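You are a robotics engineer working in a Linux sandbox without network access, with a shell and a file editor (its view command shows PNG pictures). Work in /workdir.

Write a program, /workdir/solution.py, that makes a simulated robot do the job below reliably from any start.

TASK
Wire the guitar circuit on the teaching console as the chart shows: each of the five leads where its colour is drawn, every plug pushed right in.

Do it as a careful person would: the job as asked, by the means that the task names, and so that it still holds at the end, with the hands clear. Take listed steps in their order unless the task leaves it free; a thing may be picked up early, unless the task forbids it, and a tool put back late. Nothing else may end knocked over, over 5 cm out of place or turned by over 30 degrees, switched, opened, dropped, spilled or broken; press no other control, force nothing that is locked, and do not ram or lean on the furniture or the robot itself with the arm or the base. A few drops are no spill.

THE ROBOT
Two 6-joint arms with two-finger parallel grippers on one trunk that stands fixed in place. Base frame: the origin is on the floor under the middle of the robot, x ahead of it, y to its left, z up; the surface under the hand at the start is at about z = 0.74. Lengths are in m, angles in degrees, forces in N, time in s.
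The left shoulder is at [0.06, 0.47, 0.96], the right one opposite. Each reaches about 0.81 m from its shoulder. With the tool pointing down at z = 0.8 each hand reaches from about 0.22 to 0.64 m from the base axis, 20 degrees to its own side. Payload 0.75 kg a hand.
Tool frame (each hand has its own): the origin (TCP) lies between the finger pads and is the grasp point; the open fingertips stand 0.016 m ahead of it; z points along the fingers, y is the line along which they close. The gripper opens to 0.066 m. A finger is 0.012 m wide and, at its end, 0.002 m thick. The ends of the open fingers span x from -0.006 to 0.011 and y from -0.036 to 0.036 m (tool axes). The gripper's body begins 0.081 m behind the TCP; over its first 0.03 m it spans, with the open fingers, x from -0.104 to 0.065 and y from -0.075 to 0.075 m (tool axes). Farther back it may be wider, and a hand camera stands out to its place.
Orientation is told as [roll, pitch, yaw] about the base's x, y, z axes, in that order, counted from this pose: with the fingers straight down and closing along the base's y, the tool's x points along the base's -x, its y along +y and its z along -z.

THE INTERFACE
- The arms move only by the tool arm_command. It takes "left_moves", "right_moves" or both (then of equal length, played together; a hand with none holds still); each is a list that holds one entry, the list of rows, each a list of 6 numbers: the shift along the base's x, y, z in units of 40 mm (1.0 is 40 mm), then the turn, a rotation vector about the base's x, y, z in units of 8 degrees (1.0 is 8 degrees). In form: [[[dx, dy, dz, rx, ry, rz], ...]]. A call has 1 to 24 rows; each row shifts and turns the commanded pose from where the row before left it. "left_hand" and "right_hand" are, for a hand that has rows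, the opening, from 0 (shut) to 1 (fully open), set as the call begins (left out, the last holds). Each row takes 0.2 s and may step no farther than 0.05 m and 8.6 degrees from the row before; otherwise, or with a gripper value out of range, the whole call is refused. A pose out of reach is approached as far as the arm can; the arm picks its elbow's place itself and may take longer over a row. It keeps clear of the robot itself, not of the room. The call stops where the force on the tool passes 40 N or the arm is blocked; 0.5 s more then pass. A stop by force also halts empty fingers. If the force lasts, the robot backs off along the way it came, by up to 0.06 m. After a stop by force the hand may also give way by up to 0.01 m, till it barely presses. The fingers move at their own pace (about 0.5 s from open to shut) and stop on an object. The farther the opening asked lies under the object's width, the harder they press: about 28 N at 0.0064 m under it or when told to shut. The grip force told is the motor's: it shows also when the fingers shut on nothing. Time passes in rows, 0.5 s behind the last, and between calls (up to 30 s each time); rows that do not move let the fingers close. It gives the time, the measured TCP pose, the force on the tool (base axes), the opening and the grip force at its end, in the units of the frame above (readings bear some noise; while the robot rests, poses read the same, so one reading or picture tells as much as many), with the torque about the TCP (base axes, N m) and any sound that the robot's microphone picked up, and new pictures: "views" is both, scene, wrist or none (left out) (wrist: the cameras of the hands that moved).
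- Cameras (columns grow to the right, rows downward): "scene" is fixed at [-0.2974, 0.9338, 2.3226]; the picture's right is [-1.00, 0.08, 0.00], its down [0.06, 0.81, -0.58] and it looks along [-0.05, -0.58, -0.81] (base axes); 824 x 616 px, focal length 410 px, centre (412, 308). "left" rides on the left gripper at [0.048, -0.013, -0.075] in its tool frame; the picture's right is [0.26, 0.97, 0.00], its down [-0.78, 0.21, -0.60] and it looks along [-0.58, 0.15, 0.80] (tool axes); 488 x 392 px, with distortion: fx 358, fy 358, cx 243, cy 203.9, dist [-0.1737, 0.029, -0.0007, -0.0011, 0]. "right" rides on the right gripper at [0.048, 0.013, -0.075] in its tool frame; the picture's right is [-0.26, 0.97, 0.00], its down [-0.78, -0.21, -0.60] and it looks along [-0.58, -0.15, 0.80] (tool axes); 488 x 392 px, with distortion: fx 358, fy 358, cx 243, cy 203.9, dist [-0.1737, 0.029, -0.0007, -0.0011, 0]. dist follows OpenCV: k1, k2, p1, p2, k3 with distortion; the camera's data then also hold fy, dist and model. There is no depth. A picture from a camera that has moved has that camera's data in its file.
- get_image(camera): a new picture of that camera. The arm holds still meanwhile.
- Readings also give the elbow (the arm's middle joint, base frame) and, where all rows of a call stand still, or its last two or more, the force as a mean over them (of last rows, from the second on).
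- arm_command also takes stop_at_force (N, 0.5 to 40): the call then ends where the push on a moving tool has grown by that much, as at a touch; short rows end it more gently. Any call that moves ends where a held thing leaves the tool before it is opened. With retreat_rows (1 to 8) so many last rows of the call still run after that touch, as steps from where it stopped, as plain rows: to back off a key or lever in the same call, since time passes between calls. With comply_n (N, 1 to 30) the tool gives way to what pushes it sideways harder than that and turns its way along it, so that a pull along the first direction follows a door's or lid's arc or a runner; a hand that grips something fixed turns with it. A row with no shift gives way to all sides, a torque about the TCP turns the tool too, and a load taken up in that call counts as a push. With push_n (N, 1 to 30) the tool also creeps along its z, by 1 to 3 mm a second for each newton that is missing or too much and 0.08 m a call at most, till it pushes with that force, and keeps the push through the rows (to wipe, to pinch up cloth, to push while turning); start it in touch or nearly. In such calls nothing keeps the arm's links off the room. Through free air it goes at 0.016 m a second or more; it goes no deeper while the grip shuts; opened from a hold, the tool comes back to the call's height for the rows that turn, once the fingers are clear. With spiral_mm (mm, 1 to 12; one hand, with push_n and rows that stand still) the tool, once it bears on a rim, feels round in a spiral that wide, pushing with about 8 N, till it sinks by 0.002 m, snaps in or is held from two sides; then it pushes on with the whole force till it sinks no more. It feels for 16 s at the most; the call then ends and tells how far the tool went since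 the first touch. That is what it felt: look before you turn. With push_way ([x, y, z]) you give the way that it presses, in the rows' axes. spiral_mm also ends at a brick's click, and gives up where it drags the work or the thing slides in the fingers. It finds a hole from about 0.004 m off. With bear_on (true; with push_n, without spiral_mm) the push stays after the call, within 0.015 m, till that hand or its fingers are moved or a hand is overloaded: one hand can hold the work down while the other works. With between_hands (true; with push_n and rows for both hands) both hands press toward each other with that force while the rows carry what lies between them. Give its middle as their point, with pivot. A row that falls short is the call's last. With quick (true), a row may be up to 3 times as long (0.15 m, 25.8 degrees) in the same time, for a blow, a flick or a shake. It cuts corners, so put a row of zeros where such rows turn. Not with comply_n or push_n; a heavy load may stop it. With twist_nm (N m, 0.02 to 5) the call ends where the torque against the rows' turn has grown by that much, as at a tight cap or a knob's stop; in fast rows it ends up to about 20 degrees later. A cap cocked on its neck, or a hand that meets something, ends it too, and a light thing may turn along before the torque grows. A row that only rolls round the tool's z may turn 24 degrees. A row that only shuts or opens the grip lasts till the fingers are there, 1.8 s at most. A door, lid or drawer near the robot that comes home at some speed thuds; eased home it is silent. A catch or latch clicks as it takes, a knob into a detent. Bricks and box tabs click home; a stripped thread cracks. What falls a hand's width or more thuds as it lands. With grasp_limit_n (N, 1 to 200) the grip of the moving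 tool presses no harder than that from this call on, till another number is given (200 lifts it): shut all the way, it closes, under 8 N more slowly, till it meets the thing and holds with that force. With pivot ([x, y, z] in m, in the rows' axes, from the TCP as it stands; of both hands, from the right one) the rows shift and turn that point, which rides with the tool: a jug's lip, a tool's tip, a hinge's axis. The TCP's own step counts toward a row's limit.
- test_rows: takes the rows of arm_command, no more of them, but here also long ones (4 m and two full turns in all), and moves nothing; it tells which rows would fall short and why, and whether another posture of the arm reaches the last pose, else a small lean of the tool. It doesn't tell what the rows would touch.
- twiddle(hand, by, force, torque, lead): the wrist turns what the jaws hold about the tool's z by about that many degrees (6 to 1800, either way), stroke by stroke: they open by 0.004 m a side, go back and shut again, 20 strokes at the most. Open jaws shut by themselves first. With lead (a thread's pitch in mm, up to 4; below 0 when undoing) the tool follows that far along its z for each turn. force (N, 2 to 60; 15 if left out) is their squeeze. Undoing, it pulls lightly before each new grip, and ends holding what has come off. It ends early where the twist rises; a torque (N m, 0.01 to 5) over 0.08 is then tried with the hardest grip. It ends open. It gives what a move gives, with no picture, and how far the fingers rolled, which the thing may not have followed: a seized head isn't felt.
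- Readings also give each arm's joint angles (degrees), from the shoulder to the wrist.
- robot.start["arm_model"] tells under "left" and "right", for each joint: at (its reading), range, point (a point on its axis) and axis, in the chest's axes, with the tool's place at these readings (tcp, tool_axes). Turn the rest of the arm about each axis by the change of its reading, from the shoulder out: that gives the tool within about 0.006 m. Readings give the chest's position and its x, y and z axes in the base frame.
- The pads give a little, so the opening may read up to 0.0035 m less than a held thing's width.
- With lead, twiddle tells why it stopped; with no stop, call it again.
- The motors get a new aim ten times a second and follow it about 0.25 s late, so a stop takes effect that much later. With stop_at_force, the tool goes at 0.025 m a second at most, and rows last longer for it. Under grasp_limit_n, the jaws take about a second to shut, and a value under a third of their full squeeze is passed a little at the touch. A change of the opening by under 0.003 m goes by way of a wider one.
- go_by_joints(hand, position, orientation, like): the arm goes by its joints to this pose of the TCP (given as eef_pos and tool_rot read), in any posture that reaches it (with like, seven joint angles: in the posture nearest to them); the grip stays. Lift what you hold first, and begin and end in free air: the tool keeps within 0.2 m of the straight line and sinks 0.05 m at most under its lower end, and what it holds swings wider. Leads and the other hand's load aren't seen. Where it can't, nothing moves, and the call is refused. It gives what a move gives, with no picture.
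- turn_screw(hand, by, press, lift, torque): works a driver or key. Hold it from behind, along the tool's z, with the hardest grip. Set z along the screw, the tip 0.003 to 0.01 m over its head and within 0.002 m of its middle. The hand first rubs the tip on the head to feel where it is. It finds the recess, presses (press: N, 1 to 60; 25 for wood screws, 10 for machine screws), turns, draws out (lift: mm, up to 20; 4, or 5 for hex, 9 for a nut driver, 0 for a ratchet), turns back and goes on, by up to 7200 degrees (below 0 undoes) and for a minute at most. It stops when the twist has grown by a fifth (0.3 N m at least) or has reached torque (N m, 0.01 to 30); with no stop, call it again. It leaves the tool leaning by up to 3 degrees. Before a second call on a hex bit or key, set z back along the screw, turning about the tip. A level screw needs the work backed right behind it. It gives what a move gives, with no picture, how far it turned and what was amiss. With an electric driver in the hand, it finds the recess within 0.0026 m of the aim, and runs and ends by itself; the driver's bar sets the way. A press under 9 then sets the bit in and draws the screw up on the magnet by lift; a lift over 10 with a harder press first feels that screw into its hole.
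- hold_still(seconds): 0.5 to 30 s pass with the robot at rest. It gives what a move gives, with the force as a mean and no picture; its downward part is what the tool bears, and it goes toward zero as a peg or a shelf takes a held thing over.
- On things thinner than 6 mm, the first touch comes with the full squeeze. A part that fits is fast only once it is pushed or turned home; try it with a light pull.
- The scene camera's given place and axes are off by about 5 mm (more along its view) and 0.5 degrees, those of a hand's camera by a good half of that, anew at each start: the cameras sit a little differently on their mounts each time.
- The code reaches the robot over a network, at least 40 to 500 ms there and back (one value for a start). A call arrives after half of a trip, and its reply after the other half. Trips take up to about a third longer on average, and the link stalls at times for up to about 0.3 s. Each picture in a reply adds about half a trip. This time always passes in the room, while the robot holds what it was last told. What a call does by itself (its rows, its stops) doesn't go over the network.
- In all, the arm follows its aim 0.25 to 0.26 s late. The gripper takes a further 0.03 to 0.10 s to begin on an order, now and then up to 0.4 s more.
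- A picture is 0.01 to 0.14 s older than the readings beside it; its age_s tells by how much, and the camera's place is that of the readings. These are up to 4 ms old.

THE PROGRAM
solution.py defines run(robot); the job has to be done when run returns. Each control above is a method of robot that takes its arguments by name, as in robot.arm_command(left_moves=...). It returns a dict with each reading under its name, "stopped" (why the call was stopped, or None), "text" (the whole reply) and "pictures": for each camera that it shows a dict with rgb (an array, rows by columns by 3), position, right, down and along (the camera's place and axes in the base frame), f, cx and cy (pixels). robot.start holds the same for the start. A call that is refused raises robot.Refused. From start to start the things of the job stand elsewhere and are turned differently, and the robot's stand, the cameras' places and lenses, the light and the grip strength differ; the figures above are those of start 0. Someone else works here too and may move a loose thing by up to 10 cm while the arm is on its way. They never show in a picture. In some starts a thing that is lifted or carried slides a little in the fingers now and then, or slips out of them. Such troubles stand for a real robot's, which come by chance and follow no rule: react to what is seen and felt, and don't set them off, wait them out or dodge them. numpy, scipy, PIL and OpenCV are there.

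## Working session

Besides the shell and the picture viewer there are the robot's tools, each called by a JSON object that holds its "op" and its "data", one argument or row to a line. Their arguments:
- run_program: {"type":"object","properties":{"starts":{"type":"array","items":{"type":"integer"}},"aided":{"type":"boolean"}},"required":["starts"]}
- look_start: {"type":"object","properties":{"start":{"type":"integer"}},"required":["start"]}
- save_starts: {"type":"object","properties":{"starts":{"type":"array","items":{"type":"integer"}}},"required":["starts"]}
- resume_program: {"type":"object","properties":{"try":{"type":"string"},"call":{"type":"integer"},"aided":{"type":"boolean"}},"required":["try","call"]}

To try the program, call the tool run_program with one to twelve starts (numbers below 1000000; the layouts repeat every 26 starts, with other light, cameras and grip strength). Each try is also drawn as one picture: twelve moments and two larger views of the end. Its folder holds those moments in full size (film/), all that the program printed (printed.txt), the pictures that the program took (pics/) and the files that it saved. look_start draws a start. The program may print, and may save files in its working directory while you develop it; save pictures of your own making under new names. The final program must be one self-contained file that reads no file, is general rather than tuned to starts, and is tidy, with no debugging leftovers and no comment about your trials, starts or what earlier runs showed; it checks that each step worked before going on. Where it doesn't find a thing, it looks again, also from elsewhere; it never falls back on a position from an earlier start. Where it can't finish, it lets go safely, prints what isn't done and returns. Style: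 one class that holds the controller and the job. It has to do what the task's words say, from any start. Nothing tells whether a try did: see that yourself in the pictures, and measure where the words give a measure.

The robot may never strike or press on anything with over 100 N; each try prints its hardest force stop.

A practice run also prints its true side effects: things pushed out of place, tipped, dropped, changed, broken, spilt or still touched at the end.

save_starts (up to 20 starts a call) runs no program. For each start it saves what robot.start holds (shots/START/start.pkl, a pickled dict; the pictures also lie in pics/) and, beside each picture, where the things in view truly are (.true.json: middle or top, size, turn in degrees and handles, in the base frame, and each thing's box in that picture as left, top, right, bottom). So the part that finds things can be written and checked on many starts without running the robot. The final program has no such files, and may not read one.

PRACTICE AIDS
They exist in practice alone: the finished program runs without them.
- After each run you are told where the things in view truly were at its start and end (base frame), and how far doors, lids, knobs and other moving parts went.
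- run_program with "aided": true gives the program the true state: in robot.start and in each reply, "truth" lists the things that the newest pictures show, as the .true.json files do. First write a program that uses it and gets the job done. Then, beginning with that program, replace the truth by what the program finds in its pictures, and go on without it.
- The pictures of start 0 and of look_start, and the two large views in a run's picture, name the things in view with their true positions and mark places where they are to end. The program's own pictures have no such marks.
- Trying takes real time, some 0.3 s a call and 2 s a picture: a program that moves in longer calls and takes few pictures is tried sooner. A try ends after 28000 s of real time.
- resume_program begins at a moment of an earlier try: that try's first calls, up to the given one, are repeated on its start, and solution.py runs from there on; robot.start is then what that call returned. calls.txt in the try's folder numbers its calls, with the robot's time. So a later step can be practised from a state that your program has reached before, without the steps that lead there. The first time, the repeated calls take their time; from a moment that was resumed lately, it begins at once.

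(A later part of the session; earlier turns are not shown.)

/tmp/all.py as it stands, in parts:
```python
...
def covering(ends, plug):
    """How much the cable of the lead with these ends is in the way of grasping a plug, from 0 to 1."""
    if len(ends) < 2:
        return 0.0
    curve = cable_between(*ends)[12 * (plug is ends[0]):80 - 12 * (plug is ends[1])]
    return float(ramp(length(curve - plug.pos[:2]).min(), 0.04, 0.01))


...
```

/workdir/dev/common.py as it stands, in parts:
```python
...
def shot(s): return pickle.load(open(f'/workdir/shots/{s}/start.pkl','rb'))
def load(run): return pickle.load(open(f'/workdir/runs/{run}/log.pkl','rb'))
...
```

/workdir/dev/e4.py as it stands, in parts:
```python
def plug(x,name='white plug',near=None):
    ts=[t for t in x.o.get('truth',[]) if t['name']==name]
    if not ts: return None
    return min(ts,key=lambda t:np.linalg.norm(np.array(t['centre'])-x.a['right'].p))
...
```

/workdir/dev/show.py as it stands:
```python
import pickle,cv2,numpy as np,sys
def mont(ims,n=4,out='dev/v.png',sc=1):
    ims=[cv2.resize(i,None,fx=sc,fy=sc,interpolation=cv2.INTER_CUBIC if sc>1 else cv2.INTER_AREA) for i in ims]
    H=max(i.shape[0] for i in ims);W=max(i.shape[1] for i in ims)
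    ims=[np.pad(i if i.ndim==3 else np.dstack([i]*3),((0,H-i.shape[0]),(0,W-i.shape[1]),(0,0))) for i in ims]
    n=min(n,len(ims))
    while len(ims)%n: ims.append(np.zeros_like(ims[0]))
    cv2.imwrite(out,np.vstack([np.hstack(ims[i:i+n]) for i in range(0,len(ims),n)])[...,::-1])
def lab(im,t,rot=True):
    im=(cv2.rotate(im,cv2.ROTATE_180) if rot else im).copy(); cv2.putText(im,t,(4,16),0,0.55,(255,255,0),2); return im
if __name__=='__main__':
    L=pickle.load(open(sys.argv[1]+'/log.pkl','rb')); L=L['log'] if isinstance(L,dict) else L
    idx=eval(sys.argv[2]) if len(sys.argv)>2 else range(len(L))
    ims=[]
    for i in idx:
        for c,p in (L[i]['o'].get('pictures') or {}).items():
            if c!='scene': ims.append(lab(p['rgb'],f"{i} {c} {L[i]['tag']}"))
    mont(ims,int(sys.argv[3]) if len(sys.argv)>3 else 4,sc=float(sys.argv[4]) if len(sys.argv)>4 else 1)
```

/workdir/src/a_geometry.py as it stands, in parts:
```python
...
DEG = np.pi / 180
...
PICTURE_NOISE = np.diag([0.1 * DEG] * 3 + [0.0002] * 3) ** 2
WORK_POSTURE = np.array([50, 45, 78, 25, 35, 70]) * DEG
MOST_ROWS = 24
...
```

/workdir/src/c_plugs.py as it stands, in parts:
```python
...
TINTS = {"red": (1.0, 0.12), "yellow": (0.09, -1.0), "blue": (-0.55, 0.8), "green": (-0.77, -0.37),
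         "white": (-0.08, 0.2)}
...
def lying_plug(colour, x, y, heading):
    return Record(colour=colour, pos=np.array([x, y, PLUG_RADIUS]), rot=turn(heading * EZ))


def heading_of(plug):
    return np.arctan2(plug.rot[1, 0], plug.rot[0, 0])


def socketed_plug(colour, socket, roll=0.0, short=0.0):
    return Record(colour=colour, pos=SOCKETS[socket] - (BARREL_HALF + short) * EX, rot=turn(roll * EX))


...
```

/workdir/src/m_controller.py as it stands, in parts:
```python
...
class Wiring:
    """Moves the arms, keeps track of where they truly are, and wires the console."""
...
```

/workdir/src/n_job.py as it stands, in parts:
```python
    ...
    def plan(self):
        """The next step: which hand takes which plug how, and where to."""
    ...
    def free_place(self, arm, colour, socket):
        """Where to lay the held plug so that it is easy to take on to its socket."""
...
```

```bash
cd /workdir; cat src/m_controller.py; cat dev/s5.py dev/logw.py dev/mk.sh dev/common.py dev/lg.py dev/sh.py
```

```text
# ---------------------------------------------------------------- the controller and the job

class Failed(Exception):
    """A step did not work; the text says which."""


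def picture_view(picture):
    axes = np.c_[picture["right"], picture["down"], picture["along"]]
    return Record(rgb=picture["rgb"], rot=Rotation.from_matrix(axes).as_matrix(),
                  pos=np.array(picture["position"]), dist=np.array(picture["dist"], float),
                  focal=np.array([picture["f"], picture["fy"]]),
                  centre=np.array([picture["cx"], picture["cy"]]))


def placed(thing, pos, rot):
    """A view or plug, given in a frame with this pose, in the frame's parent."""
    return Record(**{**vars(thing), "pos": pos + rot @ thing.pos, "rot": rot @ thing.rot})


def relative(thing, pos, rot):
    """A view or plug in the frame with this pose."""
    return placed(thing, -rot.T @ pos, rot.T)


def arm_model(start, name):
    model, chest = start["arm_model"][name], np.array(start["chest position"])
    axes = Rotation.from_matrix(np.transpose(start["chest axes"])).as_matrix()
    return Record(axes=unit(np.array(model["axis"])[JOINTS]) @ axes.T,
                  points=np.array(model["point"])[JOINTS] @ axes.T + chest,
                  q0=np.array(model["at"])[JOINTS] * DEG, limits=np.array(model["range"])[JOINTS] * DEG,
                  pos=axes @ model["tcp"] + chest,
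                  rot=axes @ Rotation.from_matrix(np.transpose(model["tool_axes"])).as_matrix())


class Wiring:
    """Moves the arms, keeps track of where they truly are, and wires the console."""

    def __init__(self, robot):
        self.robot = robot
        self.arms = [Record(name=name, side=side, model=arm_model(robot.start, name),
                            offsets=slice(4 + 6 * i, 10 + 6 * i), slack=np.zeros(6), mounts=[],
                            located=False, parked=False, plug=None)
                     for i, (name, side) in enumerate(SIDE.items())]
        # The console's place and heading in the base frame, then each arm's joint offsets.
        self.belief = np.r_[0.5, 0, BENCH_Z, np.zeros(13)]
        self.spread = np.diag(np.r_[0.3, 0.3, 0.003, 4 * DEG, JOINT_DOUBT, JOINT_DOUBT] ** 2)
        self.chart, self.loose, self.seated, self.misses = None, [], {}, Counter()
        self.read(robot.start)
        for arm in self.arms:
            arm.aim = arm.q
            arm.camera = relative(picture_view(robot.start["pictures"][arm.name]),
                                  *forward(arm.model, arm.q)[:2])
            self.calibrate(arm)

    # ------------------------------------------------------------ where the hands are

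    def read(self, reply):
        self.reply = reply
        for arm in self.arms:
            rot = Rotation.from_euler("xyz", reply[f"{arm.name}_tool_rot"], degrees=True).as_matrix()
            angles = np.array(reply[f"{arm.name}_joint angles"])[JOINTS] * DEG
            arm.q = inverse(arm.model, np.array(reply[f"{arm.name}_eef_pos"]), rot @ TOOL_DOWN, angles)[0]
            arm.force = np.array(reply[f"{arm.name}_force"])
            arm.width = reply[f"{arm.name}_width"]

    def pose(self, arm):
        """The tool's true position and axes in the console's frame."""
        pos, rot, _ = forward(arm.model, arm.q + self.belief[arm.offsets])
        back = turn(-self.belief[3] * EZ)
        return back @ (pos - self.belief[:3]), back @ rot

    def joints_for(self, arm, pos, rot, near):
        """Joint readings at which the tool truly has a pose, and whether the arm gets there."""
        ahead, offsets = turn(self.belief[3] * EZ), self.belief[arm.offsets]
        q, reached = inverse(arm.model, self.belief[:3] + ahead @ pos, ahead @ rot, near + offsets)
        return q - offsets, reached

    def sensitivity(self, arm):
        """How the tool turns and shifts in the console's frame as the belief changes."""
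        back, jacobian = turn(-self.belief[3] * EZ), forward(arm.model, arm.q + self.belief[arm.offsets])[2]
        slopes = np.zeros((6, len(self.belief)))
        slopes[3:, :3] = -back
        slopes[:, 3] = -np.r_[EZ, np.cross(EZ, self.pose(arm)[0])]
        slopes[:, arm.offsets] = np.vstack([back @ jacobian[3:], back @ jacobian[:3]])
        return slopes

    def calibrate(self, arm):
        """Fit the camera's place on its mount to the open fingers in the newest picture."""
        view = Record(**{**vars(arm.camera), "rgb": self.reply["pictures"][arm.name]["rgb"]})
        pos, share = fit_mount(view, arm.width)
        if share > 0.5:
            arm.mounts.append(pos)
            arm.camera.pos = np.median(arm.mounts, axis=0)

    def view(self, arm):
        """The hand's newest picture in the console's frame, with what fingers and plugs hide."""
        view = Record(**{**vars(arm.camera), "rgb": self.reply["pictures"][arm.name]["rgb"]})
        view.fingers = finger_mask(view, arm.width)
        view = placed(view, *self.pose(arm))
        plugs = list(self.seated.values()) + ([self.held(arm)] if arm.plug else [])
        view.hidden = view.fingers | plug_mask(view, plugs, 3)
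        return view

    def held(self, arm):
        """The plug in the hand, in the console's frame."""
        return placed(arm.plug, *self.pose(arm))

    def locate(self, arm):
        """Find the console anywhere in the newest picture, and so the hand's place before it."""
        view, known = self.view(arm), any(each.located for each in self.arms)
        found = find_console(placed(view, self.belief[:3], turn(self.belief[3] * EZ)), view.hidden,
                             view.pos if known else None)
        if found is None:
            return False
        if not known:
            self.belief[:2] += (view.pos - found.pos)[:2]
            view = self.view(arm)
        rot = found.rot @ view.rot.T
        lever = self.pose(arm)[0] - view.pos
        twist = np.r_[turn_between(view.rot, found.rot), found.pos + rot @ lever - view.pos - lever]
        slopes = self.sensitivity(arm)
        noise = np.diag([1.5 * DEG] * 3 + [0.006] * 3) ** 2
        gain = self.spread @ slopes.T @ np.linalg.inv(slopes @ self.spread @ slopes.T + noise)
        self.belief += gain @ twist
        self.spread -= gain @ slopes @ self.spread
        arm.located = True
        return True

    def align(self, arm):
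        """Correct the belief by the socket face in the newest picture; tells whether it was seen."""
        view, slopes = self.view(arm), self.sensitivity(arm)
        before = slopes @ self.spread @ slopes.T + PICTURE_NOISE
        fit = align_face(view, view.hidden, self.pose(arm)[0], before)
        if fit:
            gain = self.spread @ slopes.T @ np.linalg.inv(before)
            self.belief += gain @ fit.twist
            self.spread -= gain @ (before - fit.spread) @ gain.T
        return fit is not None

    # ------------------------------------------------------------ moving

    def command(self, arm, aims, **options):
        """Lead the commanded pose through these joint angles, then let the arm come to rest."""
        rows, (pos, rot, _) = [], forward(arm.model, arm.aim)
        for aim in aims:
            next_pos, next_rot, _ = forward(arm.model, aim)
            row = np.r_[(next_pos - pos) / 0.04, turn_between(rot, next_rot) / (8 * DEG)]
            parts = int(max(length(row[:3]), length(row[3:]))) + 1
            rows += [(row / parts).tolist()] * parts
            pos, rot = next_pos, next_rot
        rows.append([0.0] * 6)
        before, lead = arm.q, arm.aim - arm.q
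        for first in range(0, len(rows), MOST_ROWS):
            last = options if first + MOST_ROWS >= len(rows) else {**options, "views": "none"}
            self.read(self.robot.arm_command(**{f"{arm.name}_moves": [rows[first:first + MOST_ROWS]]}, **last))
            if self.reply["stopped"] or "out of reach" in self.reply["text"]:
                arm.aim, arm.slack = arm.q, np.zeros(6)
                raise Failed(f"the {arm.name} arm was stopped")
        arm.aim = aims[-1]
        arm.slack = np.clip(arm.slack + (arm.aim - arm.q - lead) / JOINT_PLAY, -1, 1)
        self.spread[arm.offsets, arm.offsets] += np.diag(JOINT_DRIFT ** 2 * (length(arm.q - before) + 0.02))

    def move(self, arm, pos, rot, opening=None, look=False, pace=0.03):
        """Go straight to a pose, taking up each joint's play; with look, take a picture there."""
        start, start_rot = self.pose(arm)
        swing = turn_between(start_rot, rot)
        steps = int(max(length(pos - start) / pace, length(swing) / (6 * DEG))) + 1
        q, slack, aims, before = arm.q, arm.slack, [], arm.q
        for share in np.arange(1, steps + 1) / steps:
            goal, reached = self.joints_for(arm, start + share * (pos - start), turn(share * swing) @ start_rot, q)
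            if not reached:
                raise Failed(f"the {arm.name} arm cannot reach its goal")
            way = np.clip((goal - q) * steps / (0.06 * DEG), -1, 1)
            q, slack = goal, slack + np.abs(way) * (np.sign(way) - slack)
            aims.append(q + arm.aim - arm.q + (slack - arm.slack) * JOINT_PLAY)
        options = {} if opening is None else {f"{arm.name}_hand": opening / FULL_OPENING}
        self.command(arm, aims, views="wrist" if look else "none", **options)
        arm.slack = np.where(way * (arm.q - before) > 0.15 * DEG, np.sign(way), arm.slack)

    def nudge(self, arm, shift, swing=np.zeros(3), look=False):
        """Shift and turn the commanded pose a little, in the console's axes."""
        ahead = turn(self.belief[3] * EZ)
        pos, rot, _ = forward(arm.model, arm.aim)
        aim, reached = inverse(arm.model, pos + ahead @ shift, turn(ahead @ swing) @ rot, arm.aim)
        if not reached:
            raise Failed(f"the {arm.name} arm cannot reach its goal")
        self.command(arm, [aim], views="wrist" if look else "none")
def begun(j,s):
    print(len(LOG),s.arm.name[0],s.plug.colour,(s.plug.pos[:2]*1e3).round(),round(heading_of(s.plug)/DEG),'>',s.socket,s.roll and round(s.roll/DEG),'c%.1f'%s.cost,'sk',round(s.grasp.skew/DEG) or '',len(j.loose))
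def run(robot):
    spy = Spy(robot); t0=time.time()
    try:
        j = spy.job = Wiring(spy); j.wire(); print(len(j.seated),round(time.time()-t0))
    except Failed as e: print('FAILED',e,len(LOG))
    finally: save(spy)


import pickle, time, copy
np.set_printoptions(suppress=True, precision=2, linewidth=200)
LOG = []
class Spy:
    def __init__(s, robot): s.r = robot; s.start = robot.start; s.Refused = robot.Refused; s.job = None
    def __getattr__(s, name):
        f = getattr(s.r, name)
        def g(**k):
            import sys
            fr = sys._getframe(1); tags = []
            while fr and fr.f_code.co_name != 'run': tags.append(f"{fr.f_code.co_name}:{fr.f_lineno}"); fr = fr.f_back
            j = s.job; pre = None
            if j is not None and LOG: LOG[-1]['post'] = snap(j)
            o = f(**k); LOG.append(dict(call=name, k=k, o=dict(o), tags=tags[::-1], h='left' if 'left_moves' in k or k.get('camera') == 'left' else 'right', tag=tags[min(2, len(tags) - 1)] if tags else '', notes=[])); return o
        return g
def snap(j):
    return dict(belief=j.belief.copy(), spread=j.spread.copy(), seated=dict(j.seated), loose=list(j.loose), arms=[dict(q=a.q.copy(), aim=a.aim.copy(), slack=a.slack.copy(), cam=a.camera.pos.copy(), camrot=a.camera.rot.copy(), pose=j.pose(a), plug=a.plug and dict(vars(a.plug))) for a in j.arms])
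def note(*a):
    if LOG: LOG[-1]['notes'].append(a)
def save(spy):
    if spy.job is not None and LOG: LOG[-1]['post'] = snap(spy.job)
    pickle.dump(dict(start=dict(spy.start), log=LOG), open('log.pkl', 'wb'))
#!/bin/sh
cd /workdir; cat src/*.py dev/logw.py $1 > solution.py; python3 -c "import ast;ast.parse(open('solution.py').read())"
import sys,pickle,json,time,glob
sys.path.insert(0,'/workdir/dev')
SRC=''.join(open(f).read() for f in sorted(glob.glob('/workdir/src/*.py'))); open('/tmp/all.py','w').write(SRC); exec(compile(SRC,'/tmp/all.py','exec'))
def note(*a): pass
from show import mont,lab
np.set_printoptions(suppress=True,precision=2,linewidth=200)
def toolR(rpy): return Rotation.from_euler('xyz',rpy,degrees=True).as_matrix()@TOOL_DOWN
def mkview(P): return Record(rgb=P['rgb'],rot=Rotation.from_matrix(np.c_[P['right'],P['down'],P['along']]).as_matrix(),pos=np.array(P['position']),focal=np.array([P['f'],P['fy']]),centre=np.array([P['cx'],P['cy']]),dist=np.array(P['dist'],float))
def toolview(o,h):
    v=mkview(o['pictures'][h]); Rt=toolR(o[h+'_tool_rot']); v.pos=Rt.T@(v.pos-o[h+'_eef_pos']); v.rot=Rt.T@v.rot; return v
def shot(s): return pickle.load(open(f'/workdir/shots/{s}/start.pkl','rb'))
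def load(run): return pickle.load(open(f'/workdir/runs/{run}/log.pkl','rb'))
def logview(e,h=None):
    h=h or e['h']; a=e['post']['arms'][h=='right']; v=mkview(e['o']['pictures'][h]); v.pos=a['cam']; v.rot=a['camrot']; v.hidden=finger_mask(v,e['o'][h+'_width']); return placed(v,*a['pose'])
def draw(v,plugs,sc=2,text=True):
    im=cv2.resize(v.rgb,None,fx=sc,fy=sc,interpolation=cv2.INTER_CUBIC)
    for p in plugs:
        for q in project(v,plug_outline(v,p)[0]): cv2.circle(im,tuple(((q+.5)*sc-.5).round().astype(int)),1,(255,0,255),-1)
    return im
def tplugs(T,org):
    return [(t['name'][:-5],np.array(t['centre'])-org,t['yaw']+90,t) for t in T if t['name'].endswith(' plug') and t['name'][:-5] in TINTS]
from common import *
import sys
def fmt(n):
    out=[]
    for a in n:
        if isinstance(a,dict):
            out.append(f"{a['colour']} {a['pos']*1e3} r{turn_between(tool_axes().T if n[0]=='held' else np.eye(3),a['rot'])/DEG} b{a.get('barrel',0):.2f} s{a.get('sleeve',0):.2f}")
        elif isinstance(a,np.ndarray): out.append(str((a*(1e3 if a is n[1] else 1/DEG)).round(1)))
        elif isinstance(a,float): out.append(f'{a:.1f}')
        else: out.append(str(a))
    return ' '.join(out)
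def truth_near(e):
    a=e['post']['arms'][e['h']=='right']; p=np.array(e['o'][e['h']+'_eef_pos'])
    T=[t for t in e['o'].get('truth',[]) if t['name'].endswith(' plug') and length(t['centre']-p)<.04]
    if not T or not a['plug']: return ''
    t=min(T,key=lambda t:length(t['centre']-p)); return f"T{np.array(t['centre'])*1e3} {t['yaw']+90:.0f} {t['tilt']}"
if __name__=='__main__':
    D=load(sys.argv[1]); L=D['log']; idx=eval(sys.argv[2]) if len(sys.argv)>2 else range(len(L))
    for i in idx:
        if i>=len(L): break
        e=L[i]; o=e['o']; h=e['h']
        print(i,h[0],'/'.join(t.split(':')[0] for t in e['tags'][:-2][-2:]),np.array(o[h+'_force']).round(0),round(o[h+'_width']*1e3,1),o.get('heard') or '',o['stopped'] or '',truth_near(e),'|',' ; '.join(fmt(n) for n in e['notes']))
from common import *
D=load(sys.argv[1]); L=D['log']; ims=[]
for i in eval(sys.argv[2]):
    e=L[i]
    if e['h'] not in (e['o'].get('pictures') or {}): continue
    v=logview(e); a=e['post']['arms'][e['h']=='right']; ps=list(e['post']['seated'].values())
    if a['plug']: ps.append(placed(Record(**a['plug']),*a['pose']))
    ps+=[Record(**n[1]) for n in e['notes'] if n[0] in('hover','near','seated')]+e['post'].get('loose',[])*(e['o'][e['h']+'_width']>.05)
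    v.rgb=(255*(v.rgb/255.)**.75).astype(np.uint8)
    im=draw(v,[p for p in ps if (p.pos-v.pos)@v.rot[:,2]>.05])
    for s in SOCKETS:
        for q in project(v,s+.00725*np.c_[np.zeros(16),np.cos(np.arange(16)*np.pi/8),np.sin(np.arange(16)*np.pi/8)]):
            if abs(q).max()<2000: cv2.circle(im,tuple(((q+.5)*2-.5).round().astype(int)),1,(0,255,0),-1)
    im=cv2.rotate(im,cv2.ROTATE_180)
    if len(sys.argv)>5: im=im[100:700,280:700]
    sc=float(sys.argv[4])/2; ims.append(lab(cv2.resize(im,None,fx=sc,fy=sc,interpolation=cv2.INTER_AREA),f"{i} {e['h'][0]} {e['tags'][:-2][-1].split(':')[0] if e['tags'][:-2] else ''}",False))
mont(ims,int(sys.argv[3]),'v.png')
```

```bash
cd /workdir; cat src/n_job.py
```

```text
    def grip(self, arm, opening):
        """Set the fingers' opening with the arm at rest."""
        self.read(self.robot.arm_command(**{f"{arm.name}_moves": [[[0.0] * 6] * 2],
                                            f"{arm.name}_hand": opening / FULL_OPENING}))

    def travel(self, arm, pos, rot, **options):
        """Take the raised hand to a pose, with the other hand out of its way."""
        for other in self.arms:
            if other is not arm and not other.parked:
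                self.park(other)
        arm.parked = False
        self.move(arm, pos, rot, pace=0.04, **options)

    def park(self, arm):
        back = turn(-self.belief[3] * EZ)
        self.move(arm, back @ (PARKING * [1, arm.side, 1] - self.belief[:3]), back @ tool_axes(0, 10 * DEG),
                  pace=0.04)
        arm.parked = True

    def bring_tip(self, arm, tip, rot, **options):
        """Move the held plug so that it has these axes and its tip is at this place."""
        tool_rot = rot @ arm.plug.rot.T
        self.move(arm, tip - tool_rot @ tip_of(arm.plug), tool_rot, **options)

    # ------------------------------------------------------------ looking

    def look_from(self, arm, x, y, z, heading, lean):
        self.travel(arm, np.array([x, arm.side * y, z]), tool_axes(arm.side * heading * DEG, lean * DEG),
                    opening=FULL_OPENING, look=True)
        self.calibrate(arm)

    def find_face(self, arm):
        """Align the hand with the console, seeking that afresh if it is not where it is believed."""
        return (arm.located and self.align(arm)) or (self.locate(arm) and self.align(arm))

    def study_chart(self):
        for lookout, arm in product(CHART_LOOKOUTS, self.arms[::-1]):
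            self.look_from(arm, *lookout)
            self.chart = read_chart(self.view(arm))
            if self.chart:
                return
        raise Failed("the chart cannot be read")

    def survey(self, arm, lookout):
        """Look over the bench and bring the list of loose plugs up to date."""
        self.look_from(arm, *lookout)
        if not self.find_face(arm):
            return
        view = self.view(arm)
        seen = loose_plugs(view, colour_maps(view), [colour for colour in TINTS if self.unseated(colour)])
        older = [plug for plug in self.loose if not in_plain_sight(view, plug)]
        self.loose = []
        for plug in seen + older:
            same = [other for other in self.loose if other.colour == plug.colour]
            if len(same) < self.unseated(plug.colour) and all(length(plug.pos - o.pos) > 0.017 for o in same):
                self.loose.append(plug)

    def unseated(self, colour):
        return 2 - sum(plug.colour == colour for plug in self.seated.values())

    def gather(self):
        """Look from more places while some plug is neither seated nor seen on the bench."""
        for lookout, arm in product(BENCH_LOOKOUTS, sorted(self.arms, key=lambda arm: arm.parked)):
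            if len(self.loose) + len(self.seated) == len(SOCKETS) and all(each.located for each in self.arms):
                return
            self.survey(arm, lookout)

    # ------------------------------------------------------------ planning

    def stretch(self, arm, pos, rot):
        """How far the wrist is from the shoulder at a pose."""
        wrist = self.belief[:3] + turn(self.belief[3] * EZ) @ (pos - 0.2 * rot[:, 2])
        return length(wrist - arm.model.points[1])

    def strain(self, arm, pos, rot):
        """The cost of working at a pose: it grows as the arm stretches, and is endless out of reach."""
        stretch = self.stretch(arm, pos, rot)
        if stretch > 0.59 or not self.joints_for(arm, pos, rot, WORK_POSTURE * [arm.side, 1, 1, arm.side, 1, arm.side])[1]:
            return np.inf
        return (max(stretch - 0.52, 0) / 0.055) ** 3

    def best_grasp(self, arm, plug):
        """The cost of taking a lying plug with this hand, and how to take it."""
        grasps = [(0, plain_grasp())]
        grasps += [(0.5 + abs(skew) / 40, plain_grasp(skew=skew * DEG, opening=0.038)) for skew in (-30, -15, 15, 30)]
        grasps += [(4, plain_grasp(skew=skew * DEG, lean=0.0, opening=0.032)) for skew in (0, 180, -25, 25, 155, 205)]
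        best = np.inf, None
        for cost, grasp in grasps:
            pos, rot = grasp_pose(plug, grasp)
            points = pos + hand_points(grasp.opening) @ rot.T
            if cost > best[0] or ((points[:, 0] > -0.004) & (points[:, 2] < CONSOLE_TOP + 0.025)).any():
                continue
            cost += self.strain(arm, pos, rot)
            cost += sum(3 * ramp(gap_to_plug(points, other), 0.012, 0.005) for other in self.seated.values())
            cost += sum(ramp(gap_to_plug(points, other), 0.01, 0.004) for other in self.loose if other is not plug)
            best = min(best, (cost, grasp), key=lambda entry: entry[0])
        return best

    def best_roll(self, arm, socket):
        """The cost of plugging into a socket with this hand, and how far to roll the hand for it."""
        rolls = -arm.side * np.arange(0, 36, 7) * DEG
        return min((0.3 * abs(roll) + self.strain(arm, *grasp_pose(socketed_plug(None, socket), plain_grasp(roll=roll))),
                    roll) for roll in rolls)

    def plan(self):
        """The next step: which hand takes which plug how, and where to."""
        rolls = {(arm.name, socket): self.best_roll(arm, socket)
                 for arm in self.arms for socket in range(len(SOCKETS)) if socket not in self.seated}
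        steps = {}
        for number, plug in enumerate(self.loose):
            grasps = [(arm, *self.best_grasp(arm, plug)) for arm in self.arms]
            for socket in set(self.chart[plug.colour]) - set(self.seated):
                choices = []
                for arm, cost, grasp in grasps:
                    if grasp:
                        step = {"arm": arm, "plug": plug, "grasp": grasp, "socket": socket}
                        plugging, roll = rolls[arm.name, socket]
                        choices.append(Record(**step, cost=cost + 2.5, roll=None))
                        if grasp.lean:
                            choices.append(Record(**step, cost=cost + plugging, roll=roll))
                if choices:
                    steps[number, socket] = min(choices, key=lambda step: step.cost)
        if not steps:
            raise Failed("no loose plug is in sight and in reach")
        efforts = {move: step.cost for move, step in steps.items()}
        return steps[best_order(self.loose, list(self.seated.values()), efforts)]

    def free_place(self, arm, colour, socket):
        """Where to lay the held plug so that it is easy to take on to its socket."""
        taker = min(self.arms, key=lambda each: self.best_roll(each, socket)[0])
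        plugs = self.loose + list(self.seated.values())
        leads = [[plug for plug in plugs if plug.colour == each] for each in TINTS]
        places = []
        for x, y in product((-0.09, -0.12, -0.15), np.arange(-0.26, 0.27, 0.02)):
            place = lying_plug(colour, x, y, 0)
            pose = grasp_pose(place, plain_grasp())
            stretch = max(self.stretch(each, *pose) for each in (arm, taker))
            cost = (max(stretch - 0.53, 0) / 0.045) ** 3 + 2 * length(place.pos - self.held(arm).pos)
            cost += sum(2 * ramp(gap_to_plug(place.pos + np.outer(np.linspace(TAIL_X, TIP_X, 5), EX), other), 0.035, 0.012)
                        for other in self.loose)
            places.append((cost + sum(covering(ends, place) for ends in leads), place))
        return min(places, key=lambda entry: entry[0])[1]

    # ------------------------------------------------------------ picking up

    def pick(self, arm, plug, grasp):
        """Take a loose plug by its barrel, looking at it twice on the way down."""
        self.loose = [other for other in self.loose if other is not plug]
        self.travel(arm, *grasp_pose(plug, grasp, 0.025, 0.06), opening=grasp.opening, look=True)
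        self.align(arm)
        view = self.view(arm)
        found = loose_plugs(view, colour_maps(view), [plug.colour], plug.pos[:2], (0.02, 0.02))
        found = [each for each in found if each.rot[:, 0] @ plug.rot[:, 0] > np.cos(20 * DEG)]
        if not found:
            raise Failed(f"the {plug.colour} plug is no longer there")
        plug = min(found, key=lambda each: length(each.pos - plug.pos))
        note("hover", vars(plug))
        self.move(arm, *grasp_pose(plug, grasp, 0.005, 0.017), look=True)
        self.align(arm)
        view = self.view(arm)
        plug = lying_plug(plug.colour, *plug.pos[:2], heading_of(plug))
        plug = refound(view, colour_maps(view), plug, [0], 0.005, own_spread(plug.rot, (3, 1, 5), (3, 3, 1)))
        note("near", vars(plug))
        if plug.barrel < 0.3:
            raise Failed(f"the {plug.colour} plug is no longer there")
        self.move(arm, *grasp_pose(plug, grasp, 0.001, 0.005), pace=0.01)
        self.move(arm, *grasp_pose(plug, grasp), pace=0.01)
        note("grasp", self.pose(arm)[0] - grasp_pose(plug, grasp)[0])
        self.close_on(arm, plug)

    def close_on(self, arm, plug):
        self.grip(arm, 0)
        if not 0.0105 < arm.width < 0.014:
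            raise Failed(f"the fingers missed the {plug.colour} plug")
        arm.plug = squared(relative(plug, *self.pose(arm)))

    def watch_plug(self, arm):
        """Find how the plug sits between the fingers in the newest picture, and align the hand."""
        if arm.width < 0.009:
            raise Failed(f"the {arm.plug.colour} plug slipped out")
        view = self.view(arm)
        maps = colour_maps(view)
        view.hidden = np.zeros_like(view.hidden)
        guess = placed(squared(arm.plug), *self.pose(arm))
        plug = refound(view, maps, guess, range(-12, 13, 3), 0.006, own_spread(guess.rot, (2, 4, 0.7), (3, 0.3, 2)))
        arm.plug = relative(plug, *self.pose(arm))
        ok = self.align(arm)
        note("held", vars(arm.plug), ok)

    def lift(self, arm):
        """Raise the held plug, drawing it back from under the sockets first."""
        plug = self.held(arm)
        tip = tip_of(plug)
        if tip[0] > -0.055:
            tip = np.r_[-0.055, tip[1:]]
            self.bring_tip(arm, tip + 0.004 * EZ, plug.rot, pace=0.015)
        self.bring_tip(arm, np.r_[tip[:2], CARRY_Z], plug.rot, look=True, pace=0.015)
        self.watch_plug(arm)

    def lay_down(self, arm, place):
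        self.bring_tip(arm, np.r_[tip_of(place)[:2], CARRY_Z], place.rot, pace=0.02)
        self.bring_tip(arm, tip_of(place) + 0.002 * EZ, place.rot, pace=0.015)
        self.let_go(arm)

    def let_go(self, arm):
        """Open the fingers a little and draw the hand away along them."""
        self.grip(arm, max(0.023, arm.width + 0.006))
        arm.plug = None
        pos, rot = self.pose(arm)
        self.move(arm, pos - 0.05 * rot[:, 2], rot, look=True, pace=0.015)

    # ------------------------------------------------------------ plugging in

    def approach(self, arm, hole, rot, stations):
        for gap, rise in stations:
            self.bring_tip(arm, hole + [-gap, 0, rise], rot, look=True, pace=0.01)
            self.watch_plug(arm)
            note("tip", tip_of(self.held(arm)) - hole, turn_between(rot, self.held(arm).rot))

    def enter(self, arm, hole, rot):
        """Creep the tip into a hole, steering all the way; tells the force read in free motion, or None."""
        forces, behind = [], 0
        for _ in range(25):
            tip = tip_of(self.held(arm))
            error = (tip - hole) * [0, 1, 1]
            if tip[0] > 0.007:
                return np.median(forces[-5:], axis=0)
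            if behind > 0.005 or (tip[0] > -0.0015 and length(error) > 0.003):
                break
            step = np.interp(length(error), [0.0007, 0.002], [0.0015, 0.0006]) if tip[0] < 0.0025 else 0.002
            self.nudge(arm, step * EX - (0.7 if tip[0] < 0.002 else 0.4) * error)
            behind = max(behind + 0.8 * step - tip_of(self.held(arm))[0] + tip[0], 0) if tip[0] > -0.002 else 0
            forces.append(arm.force)
            note("enter", tip_of(self.held(arm)) - hole, turn_between(rot, self.held(arm).rot), behind * 1e3)
        return None

    def push_home(self, arm, rot, free):
        """Push the plug in, giving way to side forces, till it has snapped in and goes no farther."""
        snapped, still, lead = False, 0, arm.aim - arm.q
        outward = unit((forward(arm.model, arm.q)[0] - arm.model.points[1]) * [1, 1, 0])
        give = (np.diag([0.8, 0.8, 0.6]) - 0.68 * np.outer(outward, outward)) * MM
        for _ in range(50):
            plug = self.held(arm)
            load = arm.force - free
            shift = give @ (load * [0, 1, 1])
            shift[0] = min(shift[0] + 0.002, 0.004) if load[0] > -21 else 0
            self.nudge(arm, shift, 0.7 * turn_between(plug.rot, rot))
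            snapped = snapped or "snap" in str(self.reply.get("heard"))
            depth = tip_of(self.held(arm))[0]
            note("push", tip_of(self.held(arm)) - SOCKETS[np.argmin(length(SOCKETS - plug.pos))], turn_between(rot, self.held(arm).rot), snapped)
            still = still + 1 if depth - tip_of(plug)[0] < 0.0003 else 0
            if arm.width < 0.009 or still >= (2 if snapped else 10):
                break
        self.command(arm, [arm.q + lead])
        return snapped

    def plug_in(self, arm, socket, roll):
        hole, rot, colour = SOCKETS[socket], turn(roll * EX), arm.plug.colour
        self.bring_tip(arm, np.r_[-0.055, hole[1], CARRY_Z], rot, pace=0.02)
        self.approach(arm, hole, rot, [(0.04, 0.012)])
        for aside in ((0, 0), (0, 0), (0, -1.5), (0, 1.5), (1.5, 0), (-1.5, 0)):
            aim = hole + np.r_[0, aside] * MM
            self.approach(arm, aim, rot, [(0.024, 0.004), (0.015, 0.001), (0.008, 0)])
            free = self.enter(arm, aim, rot)
            if free is not None:
                break
            self.nudge(arm, -0.012 * EX)
        else:
            raise Failed(f"the {colour} plug does not find its socket")
        snapped = self.push_home(arm, rot, free)
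        self.let_go(arm)
        self.seated[socket] = socketed_plug(colour, socket, roll)
        self.align(arm)
        view = self.view(arm)
        view.hidden = view.fingers
        fit = plug_in_socket(view, colour_maps(view), colour, socket)
        note("seated", vars(fit)) if fit else note("unseen")
        if not snapped:
            raise Failed("no snap")

    # ------------------------------------------------------------ the job

    def recover(self):
        """After a failed step: put down what is held and raise the hands."""
        for arm in self.arms:
            if arm.plug and arm.width > 0.009:
                self.lift(arm)
                self.lay_down(arm, self.free_place(arm, arm.plug.colour, self.chart[arm.plug.colour][0]))
            elif self.pose(arm)[0][2] < 0.075:
                self.let_go(arm)
            arm.plug = None

    def wire(self):
        self.find_face(self.arms[0])
        for arm in self.arms:
            self.survey(arm, BENCH_LOOKOUTS[0])
        self.study_chart()
        for _ in range(16):
            if len(self.seated) == len(SOCKETS):
                break
            self.gather()
            step = self.plan()
            begun(self, step)
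            try:
                self.pick(step.arm, step.plug, step.grasp)
                self.lift(step.arm)
                if step.roll is None:
                    self.lay_down(step.arm, self.free_place(step.arm, step.plug.colour, step.socket))
                else:
                    self.plug_in(step.arm, step.socket, step.roll)
            except Failed as trouble:
                print("  FAILED", trouble, len(LOG))
                self.recover()
            self.survey(step.arm, BENCH_LOOKOUTS[0])
        for arm in self.arms:
            self.park(arm)
```

```bash
cd /workdir; sed -i 's/WORK_POSTURE = np.array(\[50, 45, 78, 25, 35, 70\])/WORK_POSTURE = np.array([50, 45, 78, -25, 35, 70])/' src/a_geometry.py
sed -i 's/WORK_POSTURE \* \[arm.side, 1, 1, arm.side, 1, arm.side\]/WORK_POSTURE/' src/n_job.py
cat > dev/pl.py <<'E'
from common import *
A=pickle.load(open('all.pkl','rb'))
k=list(A)[0]; print(len(A),A[k][0],vars(A[k][1][0]).keys())
CH={'red':[0,2],'yellow':[1,3],'blue':[4,7],'green':[5,8],'white':[6,9]}
class R: pass
for s in (eval(sys.argv[1]) if len(sys.argv)>1 else A):
    r=R(); r.start=shot(s); j=Wiring(r); org,pl=A[s]; j.belief[:3]=org; j.chart=CH
    j.loose=[lying_plug(p.colour,*p.pos[:2],heading_of(p)) for p in pl]; out=[]; t0=time.time(); tot=0
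    for it in range(16):
        if len(j.seated)==10: break
        try: st=j.plan()
        except Failed as e: out.append('FAIL'); break
        plugs=j.loose+list(j.seated.values())
        cov=sum(covering([p for p in plugs if p.colour==c],st.plug) for c in TINTS)
        out.append(f"{st.arm.name[0]}{st.plug.colour[0].upper()}{st.socket if st.roll is not None else '~'}:{st.cost:.1f}"+(f"/c{cov:.1f}" if cov>.05 else '')+(f"/s{st.grasp.skew/DEG:.0f}" if st.grasp.skew else '')+('/v' if not st.grasp.lean else ''))
        j.loose=[p for p in j.loose if p is not st.plug]
        if st.roll is None:
            j.held=lambda arm:st.plug
            p=j.free_place(st.arm,st.plug.colour,st.socket); j.loose.append(p); out[-1]+=f"({p.pos[0]*1e3:.0f},{p.pos[1]*1e3:.0f})"
        else: j.seated[st.socket]=socketed_plug(st.plug.colour,st.socket,st.roll)
    print(s,f"y{org[1]:.2f}",' '.join(out),f"{time.time()-t0:.0f}s")
E
cd dev; python3 pl.py
```

```text
26 [0.54 0.04 0.74] dict_keys(['colour', 'pos', 'rot'])
0 y0.04 lR2:0.0 lY1:0.0 lR0:0.0 lY3:0.0 rG8:0.0 rW9:0.0 lB4:0.0 rB7:1.5 rW6:0.1 rG5:0.2/c0.8 8s
1 y-0.16 rB4:0.0 rW6:0.0 rB7:0.0 lY1:0.0 rR0:0.3 rR2:0.0 lY3:0.2 rG5:0.9/s-15 rW9:0.0 rG8:0.9/s-15 9s
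2 y-0.06 lY1:0.0 lR0:0.0 rB7:0.0 rG5:0.0 lR2:0.0 rW9:0.0/c0.2 rG8:0.0 rB4:0.5 rW6:0.0/c0.7 lY3:0.1/c0.7 7s
3 y-0.06 lY1:0.0 rG8:0.0 rW6:0.0 rW9:0.0 rB7:0.0 lR2:0.0 lY3:0.1 lR0:0.2/c0.2 rB4:0.1 rG5:0.0/c0.4 7s
4 y-0.01 lR2:0.0 lY1:0.0 lR0:0.0 lY3:0.0 rG8:0.0 rW9:0.0 rB7:0.0 rG5:0.0 rW6:0.0 lB4:0.0 8s
5 y-0.16 rW6:0.0 rR2:0.1 rB4:0.0 lY1:0.1 rG5:0.9/s-15 rW9:0.0/c0.3 rB7:0.0/c0.3 rG8:0.9/s-15 lY3:0.9 lR0:1.2/c1.0/s-15 7s
6 y0.04 lY1:0.0 rG8:0.0 rW9:0.0 lB4:0.0 lR0:0.0 rW6:0.1 lY3:0.0/c0.9 lR2:0.0 rB7:0.8 rG5:0.2/c0.5 7s
7 y-0.06 rG8:0.0 rW9:0.0 rB7:0.0 lY3:0.1 lR0:0.0 rB4:0.1 rG5:0.0/c0.4 rW6:0.0 lY1:0.0/c0.3 lR2:0.0/c0.4 7s
8 y-0.16 rG5:0.0 rG8:0.0 rW6:0.0 rW9:0.0 rB7:0.0 lY1:0.1/c0.2 lR0:0.0 rR2:0.1 rB4:0.0/c0.1 lY3:0.9/c0.4 9s
9 y-0.16 rB4:0.0 rG8:0.0 rW6:0.0 rW9:0.0 rB7:0.0 lY1:0.1 lR0:0.0/c0.3 rR2:0.1 rG5:0.0/c0.4 lY3:0.9/c0.2 8s
10 y-0.06 lY1:0.0 lR0:0.0 rB4:0.1 rG5:0.0 rG8:0.0 rW9:0.0 rB7:0.1/c0.4 rW6:0.0 rR2:0.9 lY3:0.1/c0.5 6s
11 y-0.06 lY1:0.0 rG8:0.0 rW6:0.0 rW9:0.0 lR0:0.0 rB7:0.0 rG5:0.0 lR2:0.0/c0.1 lB4:0.3 lY3:0.1 7s
12 y-0.06 lY1:0.0 lR0:0.0 rG8:0.0 rG5:0.0 rW9:0.0 rB7:0.0 rB4:0.4 lR2:0.0 lY3:0.1 rW6:0.0/c0.2 7s
13 y-0.06 lY1:0.0 lR0:0.0 rG8:0.0 rW9:0.0 rB7:0.0 rW6:0.0 rG5:0.0 lR2:0.1 rB4:0.1 lY3:0.1 7s
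14 y-0.06 lY1:0.0 lR0:0.0 rG8:0.0 rW6:0.0 rW9:0.0 rB7:0.0 lR2:0.0 rB4:0.1 rG5:0.0 lY3:0.1/c0.2 8s
15 y-0.16 rB4:0.0 rB7:0.0 rG5:0.0 rG8:0.0 rW6:0.0 lY1:0.1 rR2:0.1 rW9:0.0/c1.0 rR0:1.4 lY3:0.9 8s
16 y-0.01 lR2:0.0 lY1:0.0 lR0:0.0 rG8:0.0 rW9:0.0 rW6:0.0 rB7:0.0 lY3:0.0 rG5:0.1 lB4:0.1 7s
17 y-0.01 lY1:0.0 lR0:0.0 rG8:0.0 rW9:0.0 rB7:0.0 rW6:0.0 lR2:0.0 lY3:0.0 lB4:0.1 rG5:0.1/c1.0 7s
18 y-0.11 rG8:0.0 rW9:0.0 rB7:0.0 rW6:0.0 lY1:0.0 rB4:0.0 lR0:0.5 rR2:0.2 lY3:0.2/c0.6 rG5:0.0/c0.8 7s
19 y0.04 lR2:0.0 lY1:0.0 lR0:0.0 rG8:0.0 rW9:0.0 rB7:0.0 lB4:0.0 rW6:0.1 lY3:0.0/c0.2 rG5:0.2/c1.0 7s
20 y0.04 lR2:0.0 lY3:0.0 lY1:0.0 rG8:0.0 rW9:0.0 lB4:0.1 rW6:0.1/c0.1 rB7:0.0/c0.1 lR0:0.0/c0.8 FAIL 5s
21 y-0.06 lY1:0.0 lR0:0.0 rB4:0.1 rW6:0.0 rG5:0.0 rW9:0.0 rG8:0.0 rB7:0.0/c0.4 rR2:0.9 lY3:0.1/c1.0 7s
22 y-0.11 rB4:0.0 rG5:0.0 rW6:0.0 rW9:0.0 lY1:0.0 lR0:0.0/c0.1 rR2:0.2 lY3:0.2 rB7:0.0/c0.6 rG8:0.0 7s
23 y0.04 lR2:0.0 lY3:0.0 rG8:0.0 lB4:0.0 rW6:0.1 rG5:0.2 rW9:0.0 lR0:0.0/c0.9 lY1:0.0 rB7:1.4/c1.0/s30 7s
24 y-0.06 lY1:0.0 lR0:0.0 rG8:0.0 rW6:0.0 rW9:0.0 rB7:0.0 rG5:0.0 rB4:0.1 lR2:0.0/c0.1 lY3:0.1/c0.2 7s
25 y-0.01 lY1:0.0 lR0:0.0 rG8:0.0 rW6:0.0 rG5:0.1 rW9:0.0 rB7:0.0 lR2:0.0/c0.1 lB4:0.1 lY3:0.0 7s
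```

```bash
cd /workdir; dev/mk.sh dev/s5.py; cd dev; python3 - <<'E'
from common import *
A=pickle.load(open('all.pkl','rb'))
print(A[20][0],[(p.colour,(p.pos*1e3).round(),round(heading_of(p)/DEG)) for p in A[20][1]])
E
```

```text
[0.54 0.04 0.74] [('red', array([-61., 121.,   6.]), -6), ('red', array([-67.,  67.,   6.]), -6), ('yellow', array([-145.,  245.,    6.]), 17), ('yellow', array([-129.,  194.,    6.]), 17), ('blue', array([-123.,   -2.,    6.]), 25), ('blue', array([-101.,  -52.,    6.]), 25), ('green', array([ -63., -240.,    6.]), -13), ('white', array([-138., -109.,    6.]), 16), ('white', array([-130., -159.,    6.]), 18)]
```

{"op": "run_program", "data": {
  "starts": [0],
  "aided": true
}}

```text
start 0: the program ran to its end; ended at 281 s after 171 calls; force stops 0; side effects: none; picture: runs/021_start0/film.png
truly, at the start (base frame, m): red lead middle [0.275, 0.134, 0.743]; red plug middle [0.401, 0.179, 0.746], turned -82.0 degrees; red plug middle [0.409, 0.125, 0.746], turned -82.0 degrees; yellow lead middle [0.319, 0.356, 0.743]; yellow plug middle [0.449, 0.326, 0.746], turned -115.0 degrees; yellow plug middle [0.427, 0.277, 0.746], turned -115.0 degrees; blue lead middle [0.344, 0.058, 0.743]; blue plug middle [0.476, 0.08, 0.746], turned -92.0 degrees; blue plug middle [0.474, 0.026, 0.746], turned -92.0 degrees; green lead middle [0.31, -0.146, 0.743]; green plug middle [0.442, -0.164, 0.746], turned -109.0 degrees; green plug middle [0.424, -0.215, 0.746], turned -109.0 degrees; white lead middle [0.31, -0.043, 0.743]; white plug middle [0.439, -0.008, 0.746], turned -86.0 degrees; white plug middle [0.442, -0.062, 0.746], turned -86.0 degrees
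truly, at the end (base frame, m): red lead middle [0.376, 0.2, 0.749]; yellow lead middle [0.319, 0.356, 0.743]; yellow plug middle [0.449, 0.326, 0.746], turned -115.0 degrees; yellow plug middle [0.427, 0.277, 0.746], turned -115.0 degrees; blue lead middle [0.344, 0.058, 0.743]; blue plug middle [0.476, 0.079, 0.746], turned -92.0 degrees; blue plug middle [0.474, 0.026, 0.746], turned -92.0 degrees; green lead middle [0.386, -0.146, 0.75]; green plug middle [0.452, -0.264, 0.746], turned -132.0 degrees; white lead middle [0.373, -0.138, 0.75]; white plug middle [0.439, -0.005, 0.746], turned -59.0 degrees; knurled brass nut middle [0.485, 0.64, 0.745], turned -90.0 degrees
5 r green [-108. -200.] -19 > 8 0.0 c0.0 sk  10
51 r white [-107. -102.] 3 > 9 0.0 c0.0 sk  9
94 l red [-149.  138.] 7 > 2 0.0 c0.0 sk  8
142 l yellow [-122.  241.] -25 > 1 0.0 c0.0 sk  7
  FAILED the left arm was stopped 146
149 l yellow [-122.  241.] -25 > 1 0.0 c0.0 sk  7
  FAILED the left arm was stopped 151
154 l yellow [-122.  241.] -25 > 1 0.0 c0.0 sk  7
  FAILED the left arm was stopped 155
156 l yellow [-122.  241.] -25 > 1 0.0 c0.0 sk  7
  FAILED the left arm was stopped 158
161 l yellow [-122.  241.] -25 > 1 0.0 c0.0 sk  7
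  FAILED the left arm was stopped 163
166 l yellow [-122.  241.] -25 > 1 0.0 c0.0 sk  7
  FAILED the left arm was stopped 169
FAILED the left arm was stopped 171
```

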